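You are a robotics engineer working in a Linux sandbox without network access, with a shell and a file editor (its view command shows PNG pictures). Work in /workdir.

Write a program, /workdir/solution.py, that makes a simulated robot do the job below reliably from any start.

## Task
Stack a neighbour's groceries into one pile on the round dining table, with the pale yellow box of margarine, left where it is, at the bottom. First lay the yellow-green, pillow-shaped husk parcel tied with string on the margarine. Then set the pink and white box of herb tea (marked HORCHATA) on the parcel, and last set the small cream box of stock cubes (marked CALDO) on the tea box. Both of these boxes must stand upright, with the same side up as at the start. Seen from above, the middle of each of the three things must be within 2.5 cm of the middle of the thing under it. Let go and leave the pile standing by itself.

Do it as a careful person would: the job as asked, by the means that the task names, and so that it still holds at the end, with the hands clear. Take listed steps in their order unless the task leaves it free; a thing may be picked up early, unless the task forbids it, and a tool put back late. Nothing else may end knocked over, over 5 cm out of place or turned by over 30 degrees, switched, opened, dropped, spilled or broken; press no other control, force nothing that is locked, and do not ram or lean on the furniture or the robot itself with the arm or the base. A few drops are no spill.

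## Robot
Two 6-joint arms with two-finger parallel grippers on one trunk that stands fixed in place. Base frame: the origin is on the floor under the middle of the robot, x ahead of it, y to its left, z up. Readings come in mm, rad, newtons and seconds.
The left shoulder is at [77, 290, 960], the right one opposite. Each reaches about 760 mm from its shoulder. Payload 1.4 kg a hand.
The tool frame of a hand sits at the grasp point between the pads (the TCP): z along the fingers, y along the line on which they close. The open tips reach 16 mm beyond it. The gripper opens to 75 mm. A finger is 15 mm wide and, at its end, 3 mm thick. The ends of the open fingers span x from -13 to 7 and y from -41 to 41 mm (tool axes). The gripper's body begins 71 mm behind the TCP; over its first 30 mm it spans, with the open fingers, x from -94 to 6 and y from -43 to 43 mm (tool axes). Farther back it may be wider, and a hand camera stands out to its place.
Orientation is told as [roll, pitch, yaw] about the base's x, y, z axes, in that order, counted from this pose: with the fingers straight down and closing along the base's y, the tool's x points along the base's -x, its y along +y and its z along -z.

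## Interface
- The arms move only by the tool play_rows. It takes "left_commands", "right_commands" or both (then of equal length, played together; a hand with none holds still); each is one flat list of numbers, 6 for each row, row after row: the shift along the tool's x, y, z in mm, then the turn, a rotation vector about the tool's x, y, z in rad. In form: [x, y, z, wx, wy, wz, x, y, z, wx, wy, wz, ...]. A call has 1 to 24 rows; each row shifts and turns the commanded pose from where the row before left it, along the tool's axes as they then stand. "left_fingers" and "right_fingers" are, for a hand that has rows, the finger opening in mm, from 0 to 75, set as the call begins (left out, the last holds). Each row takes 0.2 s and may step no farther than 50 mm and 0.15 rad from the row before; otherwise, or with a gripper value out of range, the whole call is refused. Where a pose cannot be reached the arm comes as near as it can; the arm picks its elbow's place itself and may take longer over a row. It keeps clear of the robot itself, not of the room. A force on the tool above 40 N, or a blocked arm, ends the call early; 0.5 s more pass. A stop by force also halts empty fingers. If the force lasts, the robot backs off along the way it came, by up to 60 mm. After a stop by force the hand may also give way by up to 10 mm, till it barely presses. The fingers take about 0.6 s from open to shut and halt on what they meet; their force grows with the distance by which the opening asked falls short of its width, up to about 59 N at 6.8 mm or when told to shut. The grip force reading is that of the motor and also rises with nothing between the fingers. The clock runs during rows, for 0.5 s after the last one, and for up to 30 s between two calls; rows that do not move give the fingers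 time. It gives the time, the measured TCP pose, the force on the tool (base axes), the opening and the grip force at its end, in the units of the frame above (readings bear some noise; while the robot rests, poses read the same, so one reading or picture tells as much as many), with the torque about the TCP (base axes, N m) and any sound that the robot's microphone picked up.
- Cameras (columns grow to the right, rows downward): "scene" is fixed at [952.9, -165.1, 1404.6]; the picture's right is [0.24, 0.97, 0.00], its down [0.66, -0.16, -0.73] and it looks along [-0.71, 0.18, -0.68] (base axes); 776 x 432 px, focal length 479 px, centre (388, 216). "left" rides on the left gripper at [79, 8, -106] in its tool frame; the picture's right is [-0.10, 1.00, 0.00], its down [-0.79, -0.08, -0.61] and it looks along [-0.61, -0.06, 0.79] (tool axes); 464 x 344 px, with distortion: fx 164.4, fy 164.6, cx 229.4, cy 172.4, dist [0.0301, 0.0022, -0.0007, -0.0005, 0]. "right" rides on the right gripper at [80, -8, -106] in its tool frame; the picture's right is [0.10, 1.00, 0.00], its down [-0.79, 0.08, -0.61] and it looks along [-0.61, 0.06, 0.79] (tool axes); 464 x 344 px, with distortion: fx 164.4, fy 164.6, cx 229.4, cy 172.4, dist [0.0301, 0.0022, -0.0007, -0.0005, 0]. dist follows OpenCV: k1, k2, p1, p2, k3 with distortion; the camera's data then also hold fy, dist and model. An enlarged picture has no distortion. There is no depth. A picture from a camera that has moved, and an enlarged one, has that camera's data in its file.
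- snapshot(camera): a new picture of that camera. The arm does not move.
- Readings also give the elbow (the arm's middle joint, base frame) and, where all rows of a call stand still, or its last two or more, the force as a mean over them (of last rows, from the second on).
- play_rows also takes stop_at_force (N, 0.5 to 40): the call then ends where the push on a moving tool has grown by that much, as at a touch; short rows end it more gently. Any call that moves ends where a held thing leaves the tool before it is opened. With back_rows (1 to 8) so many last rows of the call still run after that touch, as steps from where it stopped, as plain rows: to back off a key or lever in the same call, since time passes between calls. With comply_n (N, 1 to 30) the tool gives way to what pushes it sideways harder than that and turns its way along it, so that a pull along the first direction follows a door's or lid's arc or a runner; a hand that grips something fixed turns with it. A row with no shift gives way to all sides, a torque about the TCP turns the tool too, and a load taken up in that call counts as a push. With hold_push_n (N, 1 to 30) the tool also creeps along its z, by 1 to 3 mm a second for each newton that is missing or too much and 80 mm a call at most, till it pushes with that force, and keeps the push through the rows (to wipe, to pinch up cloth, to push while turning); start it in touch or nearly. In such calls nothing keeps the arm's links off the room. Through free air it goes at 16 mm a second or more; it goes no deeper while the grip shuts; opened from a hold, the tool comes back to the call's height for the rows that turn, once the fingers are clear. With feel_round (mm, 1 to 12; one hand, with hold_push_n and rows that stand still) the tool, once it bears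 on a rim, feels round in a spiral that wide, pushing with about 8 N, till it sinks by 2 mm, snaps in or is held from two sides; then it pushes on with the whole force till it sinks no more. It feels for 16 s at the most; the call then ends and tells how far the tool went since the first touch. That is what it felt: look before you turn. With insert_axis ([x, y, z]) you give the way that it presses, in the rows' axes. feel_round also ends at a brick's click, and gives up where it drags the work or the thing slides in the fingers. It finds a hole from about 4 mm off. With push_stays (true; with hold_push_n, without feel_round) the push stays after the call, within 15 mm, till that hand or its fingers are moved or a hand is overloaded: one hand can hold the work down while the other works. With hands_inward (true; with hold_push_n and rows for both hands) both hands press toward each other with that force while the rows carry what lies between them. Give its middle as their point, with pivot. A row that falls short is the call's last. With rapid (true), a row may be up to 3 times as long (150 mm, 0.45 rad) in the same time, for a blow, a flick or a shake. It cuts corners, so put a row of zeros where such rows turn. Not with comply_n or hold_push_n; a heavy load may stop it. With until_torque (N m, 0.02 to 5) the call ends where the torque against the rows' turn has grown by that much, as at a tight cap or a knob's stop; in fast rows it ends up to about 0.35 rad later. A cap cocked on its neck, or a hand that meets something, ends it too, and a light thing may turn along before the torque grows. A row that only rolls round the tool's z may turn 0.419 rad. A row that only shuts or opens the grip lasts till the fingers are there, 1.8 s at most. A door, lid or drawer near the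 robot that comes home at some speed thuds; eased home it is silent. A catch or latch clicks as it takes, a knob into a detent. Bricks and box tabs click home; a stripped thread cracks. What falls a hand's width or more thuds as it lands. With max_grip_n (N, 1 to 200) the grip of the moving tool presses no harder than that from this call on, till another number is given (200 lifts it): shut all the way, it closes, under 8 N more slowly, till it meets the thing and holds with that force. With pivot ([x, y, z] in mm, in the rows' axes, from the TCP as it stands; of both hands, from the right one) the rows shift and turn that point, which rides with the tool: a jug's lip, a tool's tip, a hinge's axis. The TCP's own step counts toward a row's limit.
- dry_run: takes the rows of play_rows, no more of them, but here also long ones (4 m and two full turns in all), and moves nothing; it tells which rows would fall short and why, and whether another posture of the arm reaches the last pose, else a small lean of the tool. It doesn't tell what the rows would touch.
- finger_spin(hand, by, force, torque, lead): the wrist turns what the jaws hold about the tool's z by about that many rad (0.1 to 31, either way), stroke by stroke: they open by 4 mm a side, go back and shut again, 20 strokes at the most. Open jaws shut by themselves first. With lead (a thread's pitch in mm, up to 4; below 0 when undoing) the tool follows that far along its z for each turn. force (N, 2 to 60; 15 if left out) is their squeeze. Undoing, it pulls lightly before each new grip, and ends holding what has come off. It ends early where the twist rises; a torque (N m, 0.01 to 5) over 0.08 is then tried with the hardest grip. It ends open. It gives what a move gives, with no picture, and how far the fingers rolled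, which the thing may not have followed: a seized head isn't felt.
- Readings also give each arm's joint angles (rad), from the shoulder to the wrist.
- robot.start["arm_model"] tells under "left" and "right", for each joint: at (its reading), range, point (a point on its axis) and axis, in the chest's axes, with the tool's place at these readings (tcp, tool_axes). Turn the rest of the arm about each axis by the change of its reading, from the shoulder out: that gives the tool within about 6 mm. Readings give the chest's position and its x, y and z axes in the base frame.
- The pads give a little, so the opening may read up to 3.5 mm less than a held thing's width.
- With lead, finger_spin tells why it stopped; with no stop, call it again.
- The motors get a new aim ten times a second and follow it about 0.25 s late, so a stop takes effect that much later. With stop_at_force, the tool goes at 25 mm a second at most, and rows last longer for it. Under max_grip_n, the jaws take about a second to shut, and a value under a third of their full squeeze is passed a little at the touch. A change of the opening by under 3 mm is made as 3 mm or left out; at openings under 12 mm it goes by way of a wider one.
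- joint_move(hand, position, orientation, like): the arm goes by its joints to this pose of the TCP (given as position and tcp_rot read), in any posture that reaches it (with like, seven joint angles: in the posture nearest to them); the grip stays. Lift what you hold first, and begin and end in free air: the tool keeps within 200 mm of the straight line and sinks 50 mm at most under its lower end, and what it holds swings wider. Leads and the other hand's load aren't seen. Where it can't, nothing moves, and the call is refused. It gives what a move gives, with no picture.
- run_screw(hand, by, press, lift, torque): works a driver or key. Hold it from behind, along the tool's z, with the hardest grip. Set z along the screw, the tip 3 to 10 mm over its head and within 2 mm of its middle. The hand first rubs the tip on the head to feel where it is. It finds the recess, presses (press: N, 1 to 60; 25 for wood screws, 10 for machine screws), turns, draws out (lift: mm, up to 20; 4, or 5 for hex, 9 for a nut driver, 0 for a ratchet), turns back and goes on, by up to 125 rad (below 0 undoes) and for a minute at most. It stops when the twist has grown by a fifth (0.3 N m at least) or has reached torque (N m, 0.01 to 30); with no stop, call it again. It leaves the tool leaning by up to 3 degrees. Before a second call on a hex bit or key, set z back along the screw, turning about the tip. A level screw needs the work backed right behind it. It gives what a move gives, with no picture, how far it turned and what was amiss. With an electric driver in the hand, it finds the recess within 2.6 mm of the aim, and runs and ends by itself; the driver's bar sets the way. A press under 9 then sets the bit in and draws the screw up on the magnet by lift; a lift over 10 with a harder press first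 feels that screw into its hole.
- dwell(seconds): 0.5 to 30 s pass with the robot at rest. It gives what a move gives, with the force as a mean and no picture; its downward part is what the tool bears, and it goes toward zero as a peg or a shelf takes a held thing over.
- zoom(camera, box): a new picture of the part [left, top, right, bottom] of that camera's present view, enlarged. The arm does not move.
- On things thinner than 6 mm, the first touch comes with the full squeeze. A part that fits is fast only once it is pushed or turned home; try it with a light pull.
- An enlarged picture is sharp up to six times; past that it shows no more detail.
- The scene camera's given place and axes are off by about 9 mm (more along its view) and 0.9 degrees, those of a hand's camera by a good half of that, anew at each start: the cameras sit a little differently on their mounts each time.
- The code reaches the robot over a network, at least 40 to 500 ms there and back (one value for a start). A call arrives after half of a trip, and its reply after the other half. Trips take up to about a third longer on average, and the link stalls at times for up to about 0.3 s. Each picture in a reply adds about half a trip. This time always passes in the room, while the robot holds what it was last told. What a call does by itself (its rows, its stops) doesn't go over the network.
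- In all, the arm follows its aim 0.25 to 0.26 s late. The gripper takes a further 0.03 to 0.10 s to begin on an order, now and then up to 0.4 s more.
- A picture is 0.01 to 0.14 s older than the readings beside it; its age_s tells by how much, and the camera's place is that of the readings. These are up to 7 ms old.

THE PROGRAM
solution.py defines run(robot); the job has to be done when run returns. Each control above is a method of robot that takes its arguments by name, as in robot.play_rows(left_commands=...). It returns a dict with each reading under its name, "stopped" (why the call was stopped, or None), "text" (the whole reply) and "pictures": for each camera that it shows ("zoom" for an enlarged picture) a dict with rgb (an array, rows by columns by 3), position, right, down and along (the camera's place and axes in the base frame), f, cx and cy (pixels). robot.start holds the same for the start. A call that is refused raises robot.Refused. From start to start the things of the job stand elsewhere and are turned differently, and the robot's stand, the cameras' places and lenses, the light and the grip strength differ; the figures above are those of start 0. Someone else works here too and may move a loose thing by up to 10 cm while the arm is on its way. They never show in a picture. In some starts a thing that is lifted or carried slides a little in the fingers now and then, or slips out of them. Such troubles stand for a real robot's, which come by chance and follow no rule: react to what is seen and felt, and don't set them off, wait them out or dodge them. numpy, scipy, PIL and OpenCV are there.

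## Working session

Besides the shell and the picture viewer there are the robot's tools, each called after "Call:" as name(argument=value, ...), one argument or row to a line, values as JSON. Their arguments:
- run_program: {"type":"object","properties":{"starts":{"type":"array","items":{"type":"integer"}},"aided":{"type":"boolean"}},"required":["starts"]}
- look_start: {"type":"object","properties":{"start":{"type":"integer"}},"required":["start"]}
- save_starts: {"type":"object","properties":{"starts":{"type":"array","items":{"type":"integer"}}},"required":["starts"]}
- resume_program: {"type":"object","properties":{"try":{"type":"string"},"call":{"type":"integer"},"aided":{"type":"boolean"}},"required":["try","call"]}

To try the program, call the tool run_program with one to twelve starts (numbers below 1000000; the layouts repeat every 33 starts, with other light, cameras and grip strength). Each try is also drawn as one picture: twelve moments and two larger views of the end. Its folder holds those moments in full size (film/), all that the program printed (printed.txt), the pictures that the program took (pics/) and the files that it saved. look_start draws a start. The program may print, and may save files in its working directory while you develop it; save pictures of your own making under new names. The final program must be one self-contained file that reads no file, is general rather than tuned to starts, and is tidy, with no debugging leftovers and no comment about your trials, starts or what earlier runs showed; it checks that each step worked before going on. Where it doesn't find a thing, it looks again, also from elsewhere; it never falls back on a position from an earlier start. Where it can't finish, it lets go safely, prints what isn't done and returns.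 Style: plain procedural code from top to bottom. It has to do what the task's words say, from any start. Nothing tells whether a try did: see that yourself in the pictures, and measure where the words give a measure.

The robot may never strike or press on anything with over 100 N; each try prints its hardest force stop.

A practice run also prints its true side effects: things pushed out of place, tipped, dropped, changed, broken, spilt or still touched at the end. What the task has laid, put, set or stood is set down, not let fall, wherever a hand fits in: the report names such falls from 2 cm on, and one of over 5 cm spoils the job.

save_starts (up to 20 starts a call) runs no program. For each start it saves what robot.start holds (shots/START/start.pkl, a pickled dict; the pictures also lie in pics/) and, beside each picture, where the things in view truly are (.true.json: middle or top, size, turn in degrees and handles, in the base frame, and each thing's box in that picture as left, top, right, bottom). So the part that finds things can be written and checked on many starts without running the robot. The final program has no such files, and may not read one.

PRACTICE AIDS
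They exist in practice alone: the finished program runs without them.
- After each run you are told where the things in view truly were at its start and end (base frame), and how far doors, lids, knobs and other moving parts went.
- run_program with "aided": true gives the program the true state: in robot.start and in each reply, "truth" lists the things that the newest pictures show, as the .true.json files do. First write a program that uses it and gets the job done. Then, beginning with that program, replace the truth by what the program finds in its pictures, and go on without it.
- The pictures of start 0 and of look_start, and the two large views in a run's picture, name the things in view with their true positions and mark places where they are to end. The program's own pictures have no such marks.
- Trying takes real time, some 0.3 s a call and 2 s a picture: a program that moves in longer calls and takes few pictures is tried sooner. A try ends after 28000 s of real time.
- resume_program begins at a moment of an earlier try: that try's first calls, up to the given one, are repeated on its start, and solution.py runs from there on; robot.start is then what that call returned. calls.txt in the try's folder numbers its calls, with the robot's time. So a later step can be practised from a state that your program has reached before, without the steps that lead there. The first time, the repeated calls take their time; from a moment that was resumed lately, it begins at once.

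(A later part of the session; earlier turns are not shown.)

Call:
run_program(
  starts=[0,2,3,4,9,12,14,22,23,25,27,28],
  aided=true,
)

```text
start 0: the program ran to its end; ended at 33 s after 31 calls; force stops 0; side effects: none; picture: runs/005_start0/film.png
truly, at the start (base frame, mm): humita in its husk middle [576.0, -172.0, 774.0], turned -45.0 degrees; box of margarine middle [516.0, -21.0, 782.0], turned -45.0 degrees; box of herb tea middle [412.0, 117.0, 795.0], turned -45.0 degrees; box of stock cubes middle [545.0, 38.0, 785.0], turned -45.0 degrees
truly, at the end (base frame, mm): humita in its husk middle [576.0, -172.0, 774.0], turned -45.0 degrees; box of margarine middle [516.0, -21.0, 782.0], turned -45.0 degrees; box of herb tea middle [412.0, 117.0, 795.0], turned -45.0 degrees; box of stock cubes middle [545.0, 38.0, 785.0], turned -45.0 degrees; hardboard table mat middle [785.0, 251.0, 762.0], turned -7.0 degrees; tin of tuna middle [836.0, 23.0, 855.0], turned -53.0 degrees; tin of tuna middle [836.0, 23.0, 817.0], turned -26.0 degrees; tin of tuna middle [836.0, 23.0, 779.0], turned -45.0 degrees
right [310.5 284.  -39.9] err [-0.5 -2.6  4. ] [-0.  -0.7 -0.8] None
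right [  0.5   2.6 -79. ] err [ 1.  -0.7  4. ] [-0.2 -0.   0.2] None
right [-1.   0.7 -4. ] err [-0.1  0.   0. ] [-0.1  0.   0.3] None
right [ 0.1  0.  70. ] err [ -1.1  -0.5 -16.2] [-0.3  1.1  0. ] None
right [-309.4 -283.5   61.1] err [4.  3.3 1. ] [ 0.8 -0.9  0.4] None
left [107.1 -16.2 -55.7] err [ 0.8 -0.3  4.6] [-0.1 -0.4  0.3] None
left [ -0.8   0.3 -59.6] err [ 0.  -0.6  1. ] [-0.1 -0.2 -0. ] None
left [ 0.   0.6 -1. ] err [-0.8  0.  -2. ] [0.1 0.1 0. ] None
left [ 0.8  0.  72. ] err [ -0.8   1.4 -10.1] [0.7 1.4 0.1] None
left [133.8 -80.4 -14.9] err [-0.5  1.9 12.2] [-0.2 -1.4 -0.3] None
left [  0.5  -1.9 -67.2] err [ 0.4 -0.9  3.4] [-0.4 -0.2 -0.2] None
left [-0.4  0.9 -3.4] err [-0.4 -0.4 -2.1] [-0.2  0.3 -0.1] None
left [ 0.4  0.4 72.1] err [ 1.6 -2.4 -5.4] [-0.1  0.4  0.1] None
left [-30.6 -56.6 -12.1] err [-2.3  0.5 -4.8] [ 0.2  0.7 -0.2] None
left [ 26.3 270.5  22.3] err [ 2.1 -2.8 12. ] [-0.1 -2.  -0. ] None
left [ -2.1   2.8 -62. ] err [-2.3 -0.5 -0.5] [0.1 0.5 0.2] None

start 2: the program ran to its end; ended at 28 s after 31 calls; force stops 0; side effects: none; picture: runs/005_start2/film.png
truly, at the start (base frame, mm): humita in its husk middle [576.0, -218.0, 774.0], turned -45.0 degrees; box of margarine middle [589.0, -91.0, 782.0], turned -50.0 degrees; box of herb tea middle [363.0, 148.0, 795.0], turned -45.0 degrees; box of stock cubes middle [532.0, 17.0, 785.0], turned -45.0 degrees
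truly, at the end (base frame, mm): humita in its husk middle [576.0, -218.0, 774.0], turned -45.0 degrees; box of margarine middle [589.0, -91.0, 782.0], turned -50.0 degrees; box of herb tea middle [363.0, 148.0, 795.0], turned -45.0 degrees; box of stock cubes middle [532.0, 17.0, 785.0], turned -45.0 degrees; hardboard table mat middle [750.0, 216.0, 762.0], turned -7.0 degrees; tin of tuna middle [800.0, -13.0, 855.0], turned -53.0 degrees; tin of tuna middle [800.0, -13.0, 817.0], turned -26.0 degrees; tin of tuna middle [800.0, -13.0, 779.0], turned -45.0 degrees
right [311.3 247.2 -98.5] err [-1.4 -0.6  4.8] [-0.1 -0.3 -0.2] None
right [  1.4   0.6 -79.8] err [ 2.6 -0.7  3.5] [-0.1 -0.7 -0.3] None
right [-2.6  0.7 -3.5] err [ 0.3  0.4 -2.2] [ 0.1  0.  -0. ] None
right [-0.3 -0.4 72.2] err [ -2.7  -0.2 -15.3] [-0.1  1.8 -0.1] None
right [-308.6 -247.   118.8] err [ 1.8 -1.9 -3.1] [ 1.  -0.5  0.5] None
left [ 55.2  28.1 -21. ] err [-1.  -0.9 -1.3] [0.5 0.5 0.5] None
left [  1.    0.9 -53.7] err [ 2.7 -1.2  4.7] [-0.5 -0.8  0. ] None
left [-2.7  1.2 -4.7] err [-0.5  0.1  0.3] [-0.1 -0.1 -0.2] None
left [ 0.5 -0.1 69.7] err [-0.3  0.8 -8.3] [ 0.4  0.8 -0.2] None
left [ 169.3 -131.8  -16.7] err [1.1 1.1 8.5] [-0.3 -0.1 -0.1] None
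left [ -1.1  -1.1 -63.5] err [-0.5  1.4  2.7] [-0.2 -0.4 -0. ] None
left [ 0.5 -1.4 -2.7] err [ 0.2 -0.4 -0.4] [ 0.  -0.3 -0.1] None
left [-0.2  0.4 70.4] err [ 0.5 -1.4 -2.3] [ 0.   0.3 -0. ] None
left [  56.5 -106.6  -15.2] err [1.7 4.4 0.6] [0.4 0.1 0.6] None
left [-50.7 336.6  16.9] err [-0.6 -6.3 -1.8] [-0.5 -0.4 -1. ] None
left [  0.6   6.3 -48.2] err [ 1.4 -0.9  5.4] [ 0.1 -0.2 -0.1] None

start 3: the program ran to its end; ended at 35 s after 31 calls; force stops 0; side effects: none; picture: runs/005_start3/film.png
truly, at the start (base frame, mm): humita in its husk middle [558.0, -109.0, 774.0], turned -45.0 degrees; box of margarine middle [520.0, 19.0, 782.0], turned -35.0 degrees; box of herb tea middle [334.0, 217.0, 795.0], turned -45.0 degrees; box of stock cubes middle [457.0, 146.0, 785.0], turned -45.0 degrees
truly, at the end (base frame, mm): humita in its husk middle [558.0, -109.0, 774.0], turned -45.0 degrees; box of margarine middle [520.0, 19.0, 782.0], turned -35.0 degrees; box of herb tea middle [334.0, 217.0, 795.0], turned -45.0 degrees; box of stock cubes middle [457.0, 146.0, 785.0], turned -45.0 degrees; hardboard table mat middle [750.0, 287.0, 762.0], turned -7.0 degrees; tin of tuna middle [800.0, 58.0, 855.0], turned -53.0 degrees; tin of tuna middle [800.0, 58.0, 817.0], turned -26.0 degrees; tin of tuna middle [800.0, 58.0, 779.0], turned -45.0 degrees
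right [264.3 307.  -85.6] err [-0.9 -3.6  4.2] [-0.1  0.1 -0.6] None
right [  0.9   3.6 -79.2] err [3.  1.9 5.3] [ 0.1 -1.   0. ] None
right [-3.  -1.9 -5.3] err [ 1.   1.5 -0.2] [ 0.1 -0.3  0.3] None
right [-1.  -1.5 70.2] err [ -4.2  -0.7 -21.3] [-0.7  2.1  0.3] None
right [-260.1 -306.3  111.9] err [0.6 3.6 1.5] [ 1.1 -0.3 -0.4] None
left [  5.9  -4.4 -21.2] err [-0.4  1.   0.5] [0.3 0.1 0.1] None
left [  0.4  -1.  -55.5] err [2.4 1.  5.6] [ 0.2 -0.6  0.1] None
left [-2.4 -1.  -5.6] err [-1.2  0.4 -2.8] [-0.3  0.2 -0.1] None
left [ 1.2 -0.4 72.8] err [ 0.3 -1.1 -7.8] [-0.1  1.1 -0.1] None
left [122.7 -69.9 -17.2] err [-5.5  0.8  5.6] [-0.1 -1.  -0.4] None
left [  5.5  -0.8 -60.6] err [ 5.4 -1.7  5.9] [-0.1 -0.6  0.1] None
left [-5.4  1.7 -5.9] err [-0.5 -0.5 -0.9] [0.1 0.2 0.1] None
left [ 0.5  0.5 70.9] err [ -1.7   1.2 -12. ] [0.5 1.5 0.3] None
left [  64.7 -128.2   -5.5] err [-0.3  1.5 14.2] [-0.9 -1.4 -0.4] None
left [ 20.3 229.5   3.3] err [ 1.9 -2.8  2.4] [ 0.4 -0.5 -0.4] None
left [ -1.9   2.8 -52.4] err [-1.9 -0.1 -4.6] [0.3 0.9 0.1] None

start 4: the program ran to its end; ended at 27 s after 31 calls; force stops 0; side effects: none; picture: runs/005_start4/film.png
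truly, at the start (base frame, mm): humita in its husk middle [620.0, -56.0, 774.0], turned -45.0 degrees; box of margarine middle [497.0, 32.0, 782.0], turned 48.0 degrees; box of herb tea middle [300.0, 195.0, 795.0], turned -45.0 degrees; box of stock cubes middle [421.0, 178.0, 785.0], turned -45.0 degrees
truly, at the end (base frame, mm): humita in its husk middle [620.0, -56.0, 774.0], turned -45.0 degrees; box of margarine middle [497.0, 32.0, 782.0], turned 48.0 degrees; box of herb tea middle [300.0, 195.0, 795.0], turned -45.0 degrees; box of stock cubes middle [421.0, 178.0, 785.0], turned -45.0 degrees; hardboard table mat middle [750.0, 287.0, 762.0], turned -7.0 degrees; tin of tuna middle [800.0, 58.0, 855.0], turned -53.0 degrees; tin of tuna middle [800.0, 58.0, 817.0], turned -26.0 degrees; tin of tuna middle [800.0, 58.0, 779.0], turned -45.0 degrees
right [323.5 352.8 -39.8] err [-1.2 -5.7  6.1] [ 0.1 -0.3 -0.9] None
right [  1.2   5.7 -81.1] err [2.7 2.6 3.6] [ 0.1 -0.2  0.2] None
right [-2.7 -2.6 -3.6] err [-1.9 -0.1 -7.6] [-0.2  0.6  0.2] None
right [ 1.9  0.1 77.6] err [ -0.5  -0.2 -11.5] [-0.4  0.9  0.3] None
right [-122.5   88.2   25. ] err [-0.9  4.6  3.8] [ 0.4 -0.7  0.7] None
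right [-199.6 -445.4   27.5] err [-4.2  0.1  2. ] [ 0.1 -0.3 -0.3] None
left [ -49.9 -131.4  -20.9] err [1.5 0.3 0.1] [0.  0.4 0.5] None
left [ -1.5  -0.3 -55.1] err [ 1.1 -0.4  2.3] [-0.2 -0.7  0.1] None
left [-1.1  0.4 -2.3] err [-1.3 -0.1 -2.3] [ 0.1  0.2 -0.1] None
left [ 1.3  0.1 72.3] err [-0.4  1.3 -5.9] [ 0.5  1.1 -0.2] None
left [121.4 -18.3 -19.1] err [-3.  -0.2  8. ] [-0.2 -0.5 -0. ] None
left [  3.    0.2 -63. ] err [ 5.3 -0.6  6.1] [-0.3 -1.3  0.1] None
left [-5.3  0.6 -6.1] err [ 1.2  0.4 -1.3] [ 0.1  0.1 -0.1] None
left [-1.2 -0.4 71.3] err [ -3.6  -0.5 -10.8] [ 0.3  1.4 -0.4] None
left [122.6  72.5  10.8] err [ 1.2 -3.4 10.9] [-0.3 -1.4 -0.4] None
left [ -1.2   3.4 -60.9] err [-0.7  0.1  3.1] [-0.1  0.2  0.2] None

start 9: the program ran to its end; ended at 29 s after 31 calls; force stops 0; side effects: none; picture: runs/005_start9/film.png
truly, at the start (base frame, mm): humita in its husk middle [461.0, -121.0, 774.0], turned -45.0 degrees; box of margarine middle [504.0, 12.0, 782.0], turned -71.0 degrees; box of herb tea middle [337.0, 213.0, 795.0], turned -45.0 degrees; box of stock cubes middle [421.0, 96.0, 785.0], turned -45.0 degrees
truly, at the end (base frame, mm): humita in its husk middle [461.0, -121.0, 774.0], turned -45.0 degrees; box of margarine middle [504.0, 12.0, 782.0], turned -71.0 degrees; box of herb tea middle [337.0, 213.0, 795.0], turned -45.0 degrees; box of stock cubes middle [421.0, 96.0, 785.0], turned -45.0 degrees; hardboard table mat middle [750.0, 287.0, 762.0], turned -7.0 degrees; tin of tuna middle [800.0, 58.0, 855.0], turned -53.0 degrees; tin of tuna middle [800.0, 58.0, 817.0], turned -26.0 degrees; tin of tuna middle [800.0, 58.0, 779.0], turned -45.0 degrees
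right [171.3 298.8 -39.5] err [-2.5 -3.   1.4] [-0.4  0.1 -0.7] None
right [  2.5   3.  -76.4] err [5.4 2.  4.3] [ 0.3 -0.8 -0.1] None
right [-5.4 -2.  -4.3] err [1.5 0.4 0.1] [ 0.  -0.1  0.4] None
right [-1.5 -0.4 69.9] err [ -2.6  -1.9 -12.4] [-0.6  1.2  0.2] None
right [-168.7 -296.9   56.9] err [0.  2.9 1.3] [ 0.9 -0.6  0.2] None
left [  5.2  -2.  -21.8] err [-0.1  0.  -1.1] [0.5 0.3 0.4] None
left [  0.1   0.  -53.9] err [ 1.7 -0.9  4.7] [-0.1 -1.   0.1] None
left [-1.7  0.9 -4.7] err [-0.3 -0.4 -0.5] [-0.3  0.  -0.4] None
left [ 0.3  0.4 70.5] err [-1.4  0.5 -8. ] [ 0.   1.1 -0. ] None
left [  85.4 -117.5  -17. ] err [-0.8  0.7  7.7] [-0.4 -0.6 -0.2] None
left [  0.8  -0.7 -62.7] err [2.1 0.1 4.1] [-0.  -0.5  0.4] None
left [-2.1 -0.1 -4.1] err [ 1.3  0.6 -0.2] [-0.1 -0.1  0.1] None
left [-1.3 -0.6 70.2] err [ -1.    0.8 -12.3] [ 0.7  1.3 -0. ] None
left [ 84.  -84.8  -5.2] err [ 1.1 -0.7 12.5] [-0.4 -1.5  0.4] None
left [ 34.9 238.7   5. ] err [ 1.4 -3.1  1. ] [-0.  -0.1 -1.1] None
left [ -1.4   3.1 -51. ] err [-1.  -0.5 -6.8] [ 0.   1.1 -0.1] None

start 12: the program ran to its end; ended at 34 s after 34 calls; force stops 0; side effects: none; picture: runs/005_start12/film.png
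truly, at the start (base frame, mm): humita in its husk middle [491.0, -200.0, 774.0], turned -45.0 degrees; box of margarine middle [408.0, 19.0, 782.0], turned -137.0 degrees; box of herb tea middle [340.0, 139.0, 795.0], turned -45.0 degrees; box of stock cubes middle [542.0, 8.0, 785.0], turned -45.0 degrees
truly, at the end (base frame, mm): humita in its husk middle [491.0, -200.0, 774.0], turned -45.0 degrees; box of margarine middle [408.0, 19.0, 782.0], turned -137.0 degrees; box of herb tea middle [340.0, 139.0, 795.0], turned -45.0 degrees; box of stock cubes middle [542.0, 8.0, 785.0], turned -45.0 degrees; hardboard table mat middle [750.0, 216.0, 762.0], turned -7.0 degrees; tin of tuna middle [800.0, -13.0, 855.0], turned -53.0 degrees; tin of tuna middle [800.0, -13.0, 817.0], turned -26.0 degrees; tin of tuna middle [800.0, -13.0, 779.0], turned -45.0 degrees
right [221.  251.6 -68.7] err [-1.9 -1.7  2.2] [-0.2  0.1 -0.8] None
right [  1.9   1.7 -77.2] err [4.3 1.  3.9] [ 0.2 -0.9  0.5] None
right [-4.3 -1.  -3.9] err [-0.1  0.9 -0.8] [ 0.  -0.   0.4] None
right [ 0.1 -0.9 70.8] err [ -2.5  -0.8 -12.2] [-0.2  1.5  0. ] None
right [-80.5 219.8  25.7] err [  7.6 -18.6   7. ] [ 0.7 -0.9  0.2] None
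right [-145.6 -452.    53.2] err [-0.6  3.2  2.1] [-0.7 -0.2  0.1] None
left [ 28.9  21.8 -21.8] err [-0.1 -0.4 -1.4] [0.6 0.2 0.3] None
left [  0.1   0.4 -53.6] err [ 0.8 -0.6  5.2] [-0.3 -0.6  0.1] None
left [-0.8  0.6 -5.2] err [-0.6 -0.1 -1.5] [-0.2  0.  -0.2] None
left [ 0.6  0.1 71.5] err [-0.7  0.3 -7.9] [ 0.2  0.9 -0.2] None
left [ 202.7 -131.3  -17.1] err [ 3.2  2.8 13.1] [-0.2 -1.4  0.2] None
left [ -3.2  -2.8 -68.1] err [ 0.1 -1.2  4. ] [-0.2 -0.4 -0.1] None
left [-0.1  1.2 -4. ] err [-0.7 -0.4 -2.9] [-0.   0.3 -0.1] None
left [ 0.7  0.4 72.9] err [-0.3  0.7 -9. ] [ 0.2  0.8 -0.1] None
left [-133.7   10.3   -8.5] err [ 0.5 -0.5  6. ] [-0.6 -0.1 -0. ] None
left [131.5 231.5  11.5] err [-2.2 -1.4  2.7] [ 0.6 -0.6  0.4] None
left [  2.2   1.4 -52.7] err [ 2.5 -1.8  4.4] [-0.1 -0.4 -0. ] None

start 14: the program ran to its end; ended at 36 s after 31 calls; force stops 0; side effects: none; picture: runs/005_start14/film.png
truly, at the start (base frame, mm): humita in its husk middle [612.0, -140.0, 774.0], turned -45.0 degrees; box of margarine middle [527.0, -59.0, 782.0], turned -136.0 degrees; box of herb tea middle [302.0, 161.0, 795.0], turned -45.0 degrees; box of stock cubes middle [481.0, 64.0, 785.0], turned -45.0 degrees
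truly, at the end (base frame, mm): humita in its husk middle [612.0, -140.0, 774.0], turned -45.0 degrees; box of margarine middle [527.0, -59.0, 782.0], turned -136.0 degrees; box of herb tea middle [302.0, 161.0, 795.0], turned -45.0 degrees; box of stock cubes middle [481.0, 64.0, 785.0], turned -45.0 degrees; hardboard table mat middle [750.0, 216.0, 762.0], turned -7.0 degrees; tin of tuna middle [800.0, -13.0, 855.0], turned -53.0 degrees; tin of tuna middle [800.0, -13.0, 817.0], turned -26.0 degrees; tin of tuna middle [800.0, -13.0, 779.0], turned -45.0 degrees
right [337.2 304.2 -39.6] err [-3.8 -2.2  2.3] [-0.2  0.5 -0.6] None
right [  3.8   2.2 -77.3] err [5.7 0.9 6.4] [ 0.1 -0.9  0. ] None
right [-5.7 -0.9 -6.4] err [-1.8 -0.6 -6.4] [-0.1  0.3  0.1] None
right [ 1.8  0.6 76.4] err [ -1.   -0.9 -14.3] [-0.3  1.4  0.1] None
right [-84.   81.9  27.8] err [ 0.6  4.  11.3] [ 0.8 -1.6  0.6] None
right [-252.8 -389.2   19.8] err [-1.6  0.9  1.6] [-0.2 -0.1 -0.4] None
left [-35.5 -46.8 -21.5] err [ 0.4  1.6 -0.8] [0.3 0.3 0.9] None
left [ -0.4  -1.6 -54.2] err [ 0.5 -1.7  4.5] [-0.4 -0.6 -0.3] None
left [-0.5  1.7 -4.5] err [-1.   0.1 -2.1] [ 0.1  0.3 -0.5] None
left [ 1.  -0.1 72.1] err [ 0.4 -0.3 -6.1] [ 0.5  0.7 -0. ] None
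left [178.6 -96.7 -18.9] err [ 0.7  1.6 10.5] [-0.6 -1.1 -0.2] None
left [ -0.7  -1.6 -65.5] err [ 0.7 -0.9  3.7] [-0.2 -0.1  0. ] None
left [-0.7  0.9 -3.7] err [-1.5  0.  -1.3] [-0.1  0.2  0. ] None
left [ 1.5  0.  71.3] err [  0.   -0.2 -12.4] [0.4 1.  0.1] None
left [ 59.  186.2  12.4] err [ 0.  -1.7 10.3] [-0.3 -1.2 -0.3] None
left [  0.    1.7 -60.3] err [ 0.  -0.2  2.3] [-0.1  0.  -0.2] None

start 22: the program ran to its end; ended at 43 s after 34 calls; force stops 0; side effects: none; picture: runs/005_start22/film.png
truly, at the start (base frame, mm): humita in its husk middle [482.0, -218.0, 774.0], turned -45.0 degrees; box of margarine middle [378.0, 60.0, 782.0], turned 61.0 degrees; box of herb tea middle [269.0, 244.0, 795.0], turned -45.0 degrees; box of stock cubes middle [499.0, 16.0, 785.0], turned -45.0 degrees; hardboard table mat middle [715.0, 251.0, 762.0], turned -7.0 degrees
truly, at the end (base frame, mm): humita in its husk middle [482.0, -218.0, 774.0], turned -45.0 degrees; box of margarine middle [378.0, 60.0, 782.0], turned 61.0 degrees; box of herb tea middle [269.0, 244.0, 795.0], turned -45.0 degrees; box of stock cubes middle [499.0, 16.0, 785.0], turned -45.0 degrees; hardboard table mat middle [715.0, 251.0, 762.0], turned -7.0 degrees; tin of tuna middle [765.0, 23.0, 855.0], turned -53.0 degrees; tin of tuna middle [765.0, 23.0, 817.0], turned -26.0 degrees; tin of tuna middle [765.0, 23.0, 779.0], turned -45.0 degrees
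right [192.9 208.3 -40.6] err [-3.2 -2.8  2.2] [-0.1 -0.  -0.6] None
right [  3.2   2.8 -77.2] err [5.  0.7 4.7] [-0.2 -0.7 -0.2] None
right [-5.  -0.7 -4.7] err [ 0.1  1.  -0.3] [ 0.1 -0.1  0.4] None
right [-0.1 -1.  70.3] err [ -2.9  -0.1 -13.2] [-0.2  1.6  0.3] None
right [-101.1  278.1   26.7] err [ 0.8 -0.7 10.4] [ 0.8 -1.   0.5] None
right [ -89.7 -485.6   21.7] err [-4.2  3.3  0.6] [-0.3 -0.1 -0.6] None
left [-69.3  37.3 -21.5] err [-0.1 -0.4  1. ] [0.4 0.4 0.3] None
left [  0.1   0.4 -56. ] err [1.4 0.1 2. ] [-0.  -0.7 -0.3] None
left [-1.4 -0.1 -2. ] err [-0.1  0.1 -0.9] [-0.1  0.1 -0.3] None
left [ 0.1 -0.1 70.9] err [-2.1  1.9 -5.9] [-0.   0.6  0.2] None
left [ 232.1 -229.9  -19.1] err [ 1.6 -1.9 10.9] [-0.9 -0.6 -0.3] None
left [ -1.6   1.9 -65.9] err [ 0.2  0.7 -6.2] [0.2 0.4 0.1] None
left [-0.2 -0.7  6.2] err [-2.2  1.2 -6.7] [ 0.7  0.9 -0. ] None
left [ 2.2 -1.2 76.7] err [ 1.5 -0.9 11.2] [-0.8 -1.4 -0. ] None
left [-122.5   44.9  -28.7] err [ 2.3  1.5 -5.1] [0.9 0.5 0.8] None
left [159.7 188.5  22.6] err [-2.4 -5.6  5.4] [-0.9 -0.7 -1.4] None
left [  2.4   5.6 -55.4] err [ 1.1 -0.2  3.9] [ 0.2 -0.3 -0. ] None

start 23: the program ran to its end; ended at 34 s after 34 calls; force stops 0; side effects: none; picture: runs/005_start23/film.png
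truly, at the start (base frame, mm): humita in its husk middle [502.0, -44.0, 774.0], turned -45.0 degrees; box of margarine middle [435.0, 26.0, 782.0], turned -129.0 degrees; box of herb tea middle [262.0, 197.0, 795.0], turned -45.0 degrees; box of stock cubes middle [366.0, 118.0, 785.0], turned -45.0 degrees; hardboard table mat middle [679.0, 287.0, 762.0], turned -7.0 degrees
truly, at the end (base frame, mm): humita in its husk middle [502.0, -44.0, 774.0], turned -45.0 degrees; box of margarine middle [435.0, 26.0, 782.0], turned -129.0 degrees; box of herb tea middle [262.0, 197.0, 795.0], turned -45.0 degrees; box of stock cubes middle [366.0, 118.0, 785.0], turned -45.0 degrees; hardboard table mat middle [679.0, 287.0, 762.0], turned -7.0 degrees; tin of tuna middle [729.0, 58.0, 855.0], turned -53.0 degrees; tin of tuna middle [729.0, 58.0, 817.0], turned -26.0 degrees; tin of tuna middle [729.0, 58.0, 779.0], turned -45.0 degrees
right [203.1 361.1 -40.2] err [ 1.7 -5.3  3.4] [ 0.  -0.3 -0.7] None
right [ -1.7   5.3 -78.4] err [-0.3  3.4  5.3] [ 0.4 -0.4  0.5] None
right [ 0.3 -3.4 -5.3] err [-1.8  1.4 -2.3] [-0.2  0.4  0.2] None
right [ 1.8 -1.4 72.3] err [ -2.1   0.9 -16.7] [-0.6  1.3  0.2] None
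right [-64.9  69.1  30.2] err [3.6 1.8 3.3] [ 0.1 -0.5 -0.3] None
right [-139.7 -432.9   28.4] err [-3.6 -0.3  1.6] [ 0.5 -0.7 -0.1] None
left [-35.8 -62.6 -42.5] err [-0.2  1.2  0.6] [0.3 0.1 0.5] None
left [  0.2  -1.2 -55.6] err [ 1.  -0.5  4.6] [-0.4 -0.5 -0.3] None
left [-1.   0.5 -4.6] err [-0.2 -0.4 -1.4] [-0.   0.3 -0.2] None
left [ 0.2  0.4 71.4] err [-1.4  0.1 -7.3] [ 0.2  0.6 -0.2] None
left [105.4 -79.1 -17.7] err [-1.8  0.9  3.2] [-0.1 -0.2  0.1] None
left [  1.8  -0.9 -58.2] err [ 3.3 -3.3  5.5] [-0.5 -0.8  0. ] None
left [-3.3  3.3 -5.5] err [ 0.5 -0.4  0.6] [0.  0.  0.1] None
left [-0.5  0.4 69.4] err [-0.5  1.  -9.1] [0.6 1.1 0.1] None
left [ 69.5 -93.   -8.4] err [0.8 2.1 9.2] [-1.  -0.8  0.2] None
left [104.2 221.9   8.3] err [-1.1 -3.3 -7. ] [ 1.2  1.3 -1. ] None
left [  1.1   3.3 -43. ] err [ 2.6 -0.8  2.3] [ 0.1 -0.5  0.3] None

start 25: the program ran to its end; ended at 15 s after 21 calls; force stops 0; side effects: none; picture: runs/005_start25/film.png
truly, at the start (base frame, mm): humita in its husk middle [721.0, -242.0, 774.0], turned -45.0 degrees; box of margarine middle [590.0, -68.0, 782.0], turned -77.0 degrees; box of herb tea middle [370.0, 197.0, 795.0], turned -45.0 degrees; box of stock cubes middle [453.0, 68.0, 785.0], turned -45.0 degrees
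truly, at the end (base frame, mm): humita in its husk middle [721.0, -242.0, 774.0], turned -45.0 degrees; box of margarine middle [590.0, -68.0, 782.0], turned -77.0 degrees; box of herb tea middle [370.0, 197.0, 795.0], turned -45.0 degrees; box of stock cubes middle [453.0, 68.0, 785.0], turned -45.0 degrees; hardboard table mat middle [786.0, 251.0, 762.0], turned -7.0 degrees; tin of tuna middle [836.0, 22.0, 855.0], turned -53.0 degrees; tin of tuna middle [836.0, 22.0, 817.0], turned -26.0 degrees; tin of tuna middle [836.0, 22.0, 779.0], turned -45.0 degrees
right [0. 0. 0.] err [0. 0. 0.] [0. 0. 0.] None
left [ 82.9  26.9 -59.5] err [ 0.4 -0.8 -1.1] [0.5 0.3 0.2] None
left [ -0.4   0.8 -53.9] err [1.4 0.6 5.2] [-0.3 -1.1 -0.2] None
left [-1.4 -0.6 -5.2] err [-0.7  1.3 -1.8] [-0.   0.3 -0.1] None
left [ 0.7 -1.3 71.8] err [-0.9  0.4 -8.6] [ 0.2  0.9 -0.2] None
left [  83.9 -129.4  -16.4] err [ 1.4 -1.6 11.2] [-0.6 -0.5  0. ] None
left [ -1.4   1.6 -66.2] err [-0.3 -0.4  3.4] [-0.3 -0.3  0.1] None
left [ 0.3  0.4 -3.4] err [-0.1  0.2 -1.4] [0.  0.  0.2] None
left [ 0.1 -0.2 71.4] err [  0.    0.2 -13.5] [ 0.8  1.3 -0.1] None
left [ 87.  181.8  13.5] err [-1.9 -2.  11. ] [-0.5 -1.3 -0.6] None
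left [  1.9   2.  -61. ] err [ 1.5 -0.5  4.1] [ 0.  -0.2  0.2] None

start 27: the program ran to its end; ended at 30 s after 31 calls; force stops 0; side effects: none; picture: runs/005_start27/film.png
truly, at the start (base frame, mm): humita in its husk middle [235.0, -385.0, 774.0], turned -90.0 degrees; box of margarine middle [277.0, -303.0, 782.0], turned -168.0 degrees; box of herb tea middle [282.0, 38.0, 795.0], turned -90.0 degrees; box of stock cubes middle [292.0, -197.0, 785.0], turned -90.0 degrees; tin of tuna middle [507.0, -475.0, 855.0], turned -98.0 degrees; tin of tuna middle [507.0, -475.0, 817.0], turned -71.0 degrees; tin of tuna middle [507.0, -475.0, 779.0], turned -90.0 degrees
truly, at the end (base frame, mm): humita in its husk middle [235.0, -385.0, 774.0], turned -90.0 degrees; box of margarine middle [277.0, -303.0, 782.0], turned -168.0 degrees; box of herb tea middle [282.0, 38.0, 795.0], turned -90.0 degrees; box of stock cubes middle [292.0, -197.0, 785.0], turned -90.0 degrees; tin of tuna middle [507.0, -475.0, 855.0], turned -98.0 degrees; tin of tuna middle [507.0, -475.0, 779.0], turned -90.0 degrees
right [  -3.9  -39.  -100.9] err [-0.3 -1.1  0.8] [-0.2  0.3  0.2] None
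right [  0.3   1.1 -75.8] err [ 2.4 -1.3  1.4] [-0.2 -0.6 -0.3] None
right [-2.4  1.3 -1.4] err [ 0.7 -0.5 -0.3] [-0.  -0.2 -0.2] None
right [-0.7  0.5 70.3] err [-3.4  3.2 -4.9] [0.5 0.8 0.1] None
right [45.4 78.8 18.4] err [-2.   1.1  1. ] [0.1 0.2 0.3] None
right [-36.1 -44.1  91.4] err [0.8 0.7 1.1] [ 0.1 -0.5  0.5] None
left [  8.9  62.  -23.2] err [-0.9  0.  -1.4] [0.7 0.2 0.1] None
left [  0.9   0.  -53.6] err [ 2.2 -1.9  6.2] [-0.6 -0.6 -0. ] None
left [-2.2  1.9 -6.2] err [-0.4  0.4 -0.8] [-0.1 -0.1  0. ] None
left [ 0.4 -0.4 70.8] err [-1.8  2.8 -9.1] [ 0.7  0.6 -0. ] None
left [  11.8 -237.8  -15.9] err [ 2.7  0.3 11.1] [-1.1 -0.2 -0.3] None
left [ -2.7  -0.3 -66.1] err [ 0.8 -2.4  5.2] [-0.6 -0.2 -0.1] None
left [-0.8  2.4 -5.2] err [-1.  -0.2 -0.3] [0.1 0.1 0. ] None
left [ 1.   0.2 70.3] err [-0.1 -0.7 -7.2] [0.5 0.3 0. ] None
left [248.1 447.7   7.2] err [-2.3  0.1  8.2] [ 0.4 -0.7 -0.3] None
left [  2.3  -0.1 -58.2] err [0.  1.7 1.6] [ 0.3 -0.4  0. ] None

start 28: the program ran to its end; ended at 29 s after 34 calls; force stops 0; side effects: none; picture: runs/005_start28/film.png
truly, at the start (base frame, mm): humita in its husk middle [578.0, -90.0, 774.0], turned -45.0 degrees; box of margarine middle [498.0, 26.0, 782.0], turned -178.0 degrees; box of herb tea middle [269.0, 248.0, 795.0], turned -45.0 degrees; box of stock cubes middle [347.0, 260.0, 785.0], turned -45.0 degrees
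truly, at the end (base frame, mm): humita in its husk middle [661.0, -137.0, 774.0], turned -47.0 degrees; box of margarine middle [498.0, 26.0, 782.0], turned -178.0 degrees; box of herb tea middle [269.0, 248.0, 795.0], turned -45.0 degrees; box of stock cubes middle [347.0, 260.0, 785.0], turned -45.0 degrees; hardboard table mat middle [715.0, 322.0, 762.0], turned -7.0 degrees; tin of tuna middle [765.0, 93.0, 855.0], turned -53.0 degrees; tin of tuna middle [765.0, 93.0, 817.0], turned -26.0 degrees; tin of tuna middle [765.0, 93.0, 779.0], turned -45.0 degrees
right [274.2 297.1 -38.5] err [-0.6 -2.8  3.2] [-0.2 -0.2 -0.8] None
right [  0.6   2.8 -78.2] err [3.1 1.1 5.6] [ 0.2 -0.6 -0.2] None
right [-3.1 -1.1 -5.6] err [ 0.7  0.9 -1.8] [0.2 0.  0.2] None
right [-0.7 -0.9 71.8] err [ -4.1  -2.1 -17.4] [-0.4  1.8  0.1] None
right [-75.9 118.1  30.9] err [-1.   2.2 13.6] [ 0.6 -1.4  1. ] None
right [-193.2 -415.3   16.4] err [-3.3  1.4 -1.5] [-0.4  0.2 -0.6] None
left [-41.8   5.3 -80.1] err [ 0.6 -0.1  0.4] [0.5 0.2 0.4] None
left [ -0.6   0.1 -55.4] err [ 1.1 -0.6  1.9] [-0.  -0.5 -0.2] None
left [-1.1  0.6 -1.9] err [-0.9  0.  -0.9] [-0.1 -0.1  0. ] None
left [ 0.9  0.  70.9] err [-1.   1.7 -5. ] [ 0.   0.7 -0. ] None
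left [ 79.   10.3 -20. ] err [-3.1 -1.1  2.6] [-0.1  0.2 -0.3] None
left [  3.1   1.1 -57.6] err [ 5.6 -0.5  4.7] [-0.1 -0.8 -0.1] None
left [-5.6  0.5 -4.7] err [-0.3  0.1 -2. ] [-0.1  0.2 -0. ] None
left [ 0.3 -0.1 72. ] err [-2.2  0.  -5.7] [-0.   0.6 -0.1] None
left [ 153.2 -234.   -11.8] err [ 3.9  4.  10.4] [-0.5 -0.9  0.2] None
left [ 38.1 220.    7.1] err [-0.4 -3.9 -0.6] [ 0.4 -0.5  0.4] None
left [  0.4   3.9 -49.4] err [-1.  -0.3  4.5] [ 0.1  0.3 -0.2] None
```

```bash
cd /workdir
cat > dev/v1.py <<'E'
import pickle,numpy as np,cv2
def get(s,tag):
    for t,h,m,r in pickle.load(open(f'runs/005_start{s}/log.pkl','rb')):
        if t==tag: return list(r['pictures'].values())[0]
if __name__=='__main__':
    a=[get(s,'parcelzoom')['rgb'][:,170:634,::-1] for s in(0,12,27,3)]
    b=[get(s,'fingers75')['rgb'][:,:,::-1] for s in(0,2,3,4,9,12,14,22)]
    print(get(0,'parcelzoom')['f'],get(0,'fingers75')['f'])
    cv2.imwrite('dev/v.png',np.vstack([np.hstack(a),np.hstack(b[:4]),np.hstack(b[4:])]))
E
python3 dev/v1.py
```

```text
2587.2 276.9
```

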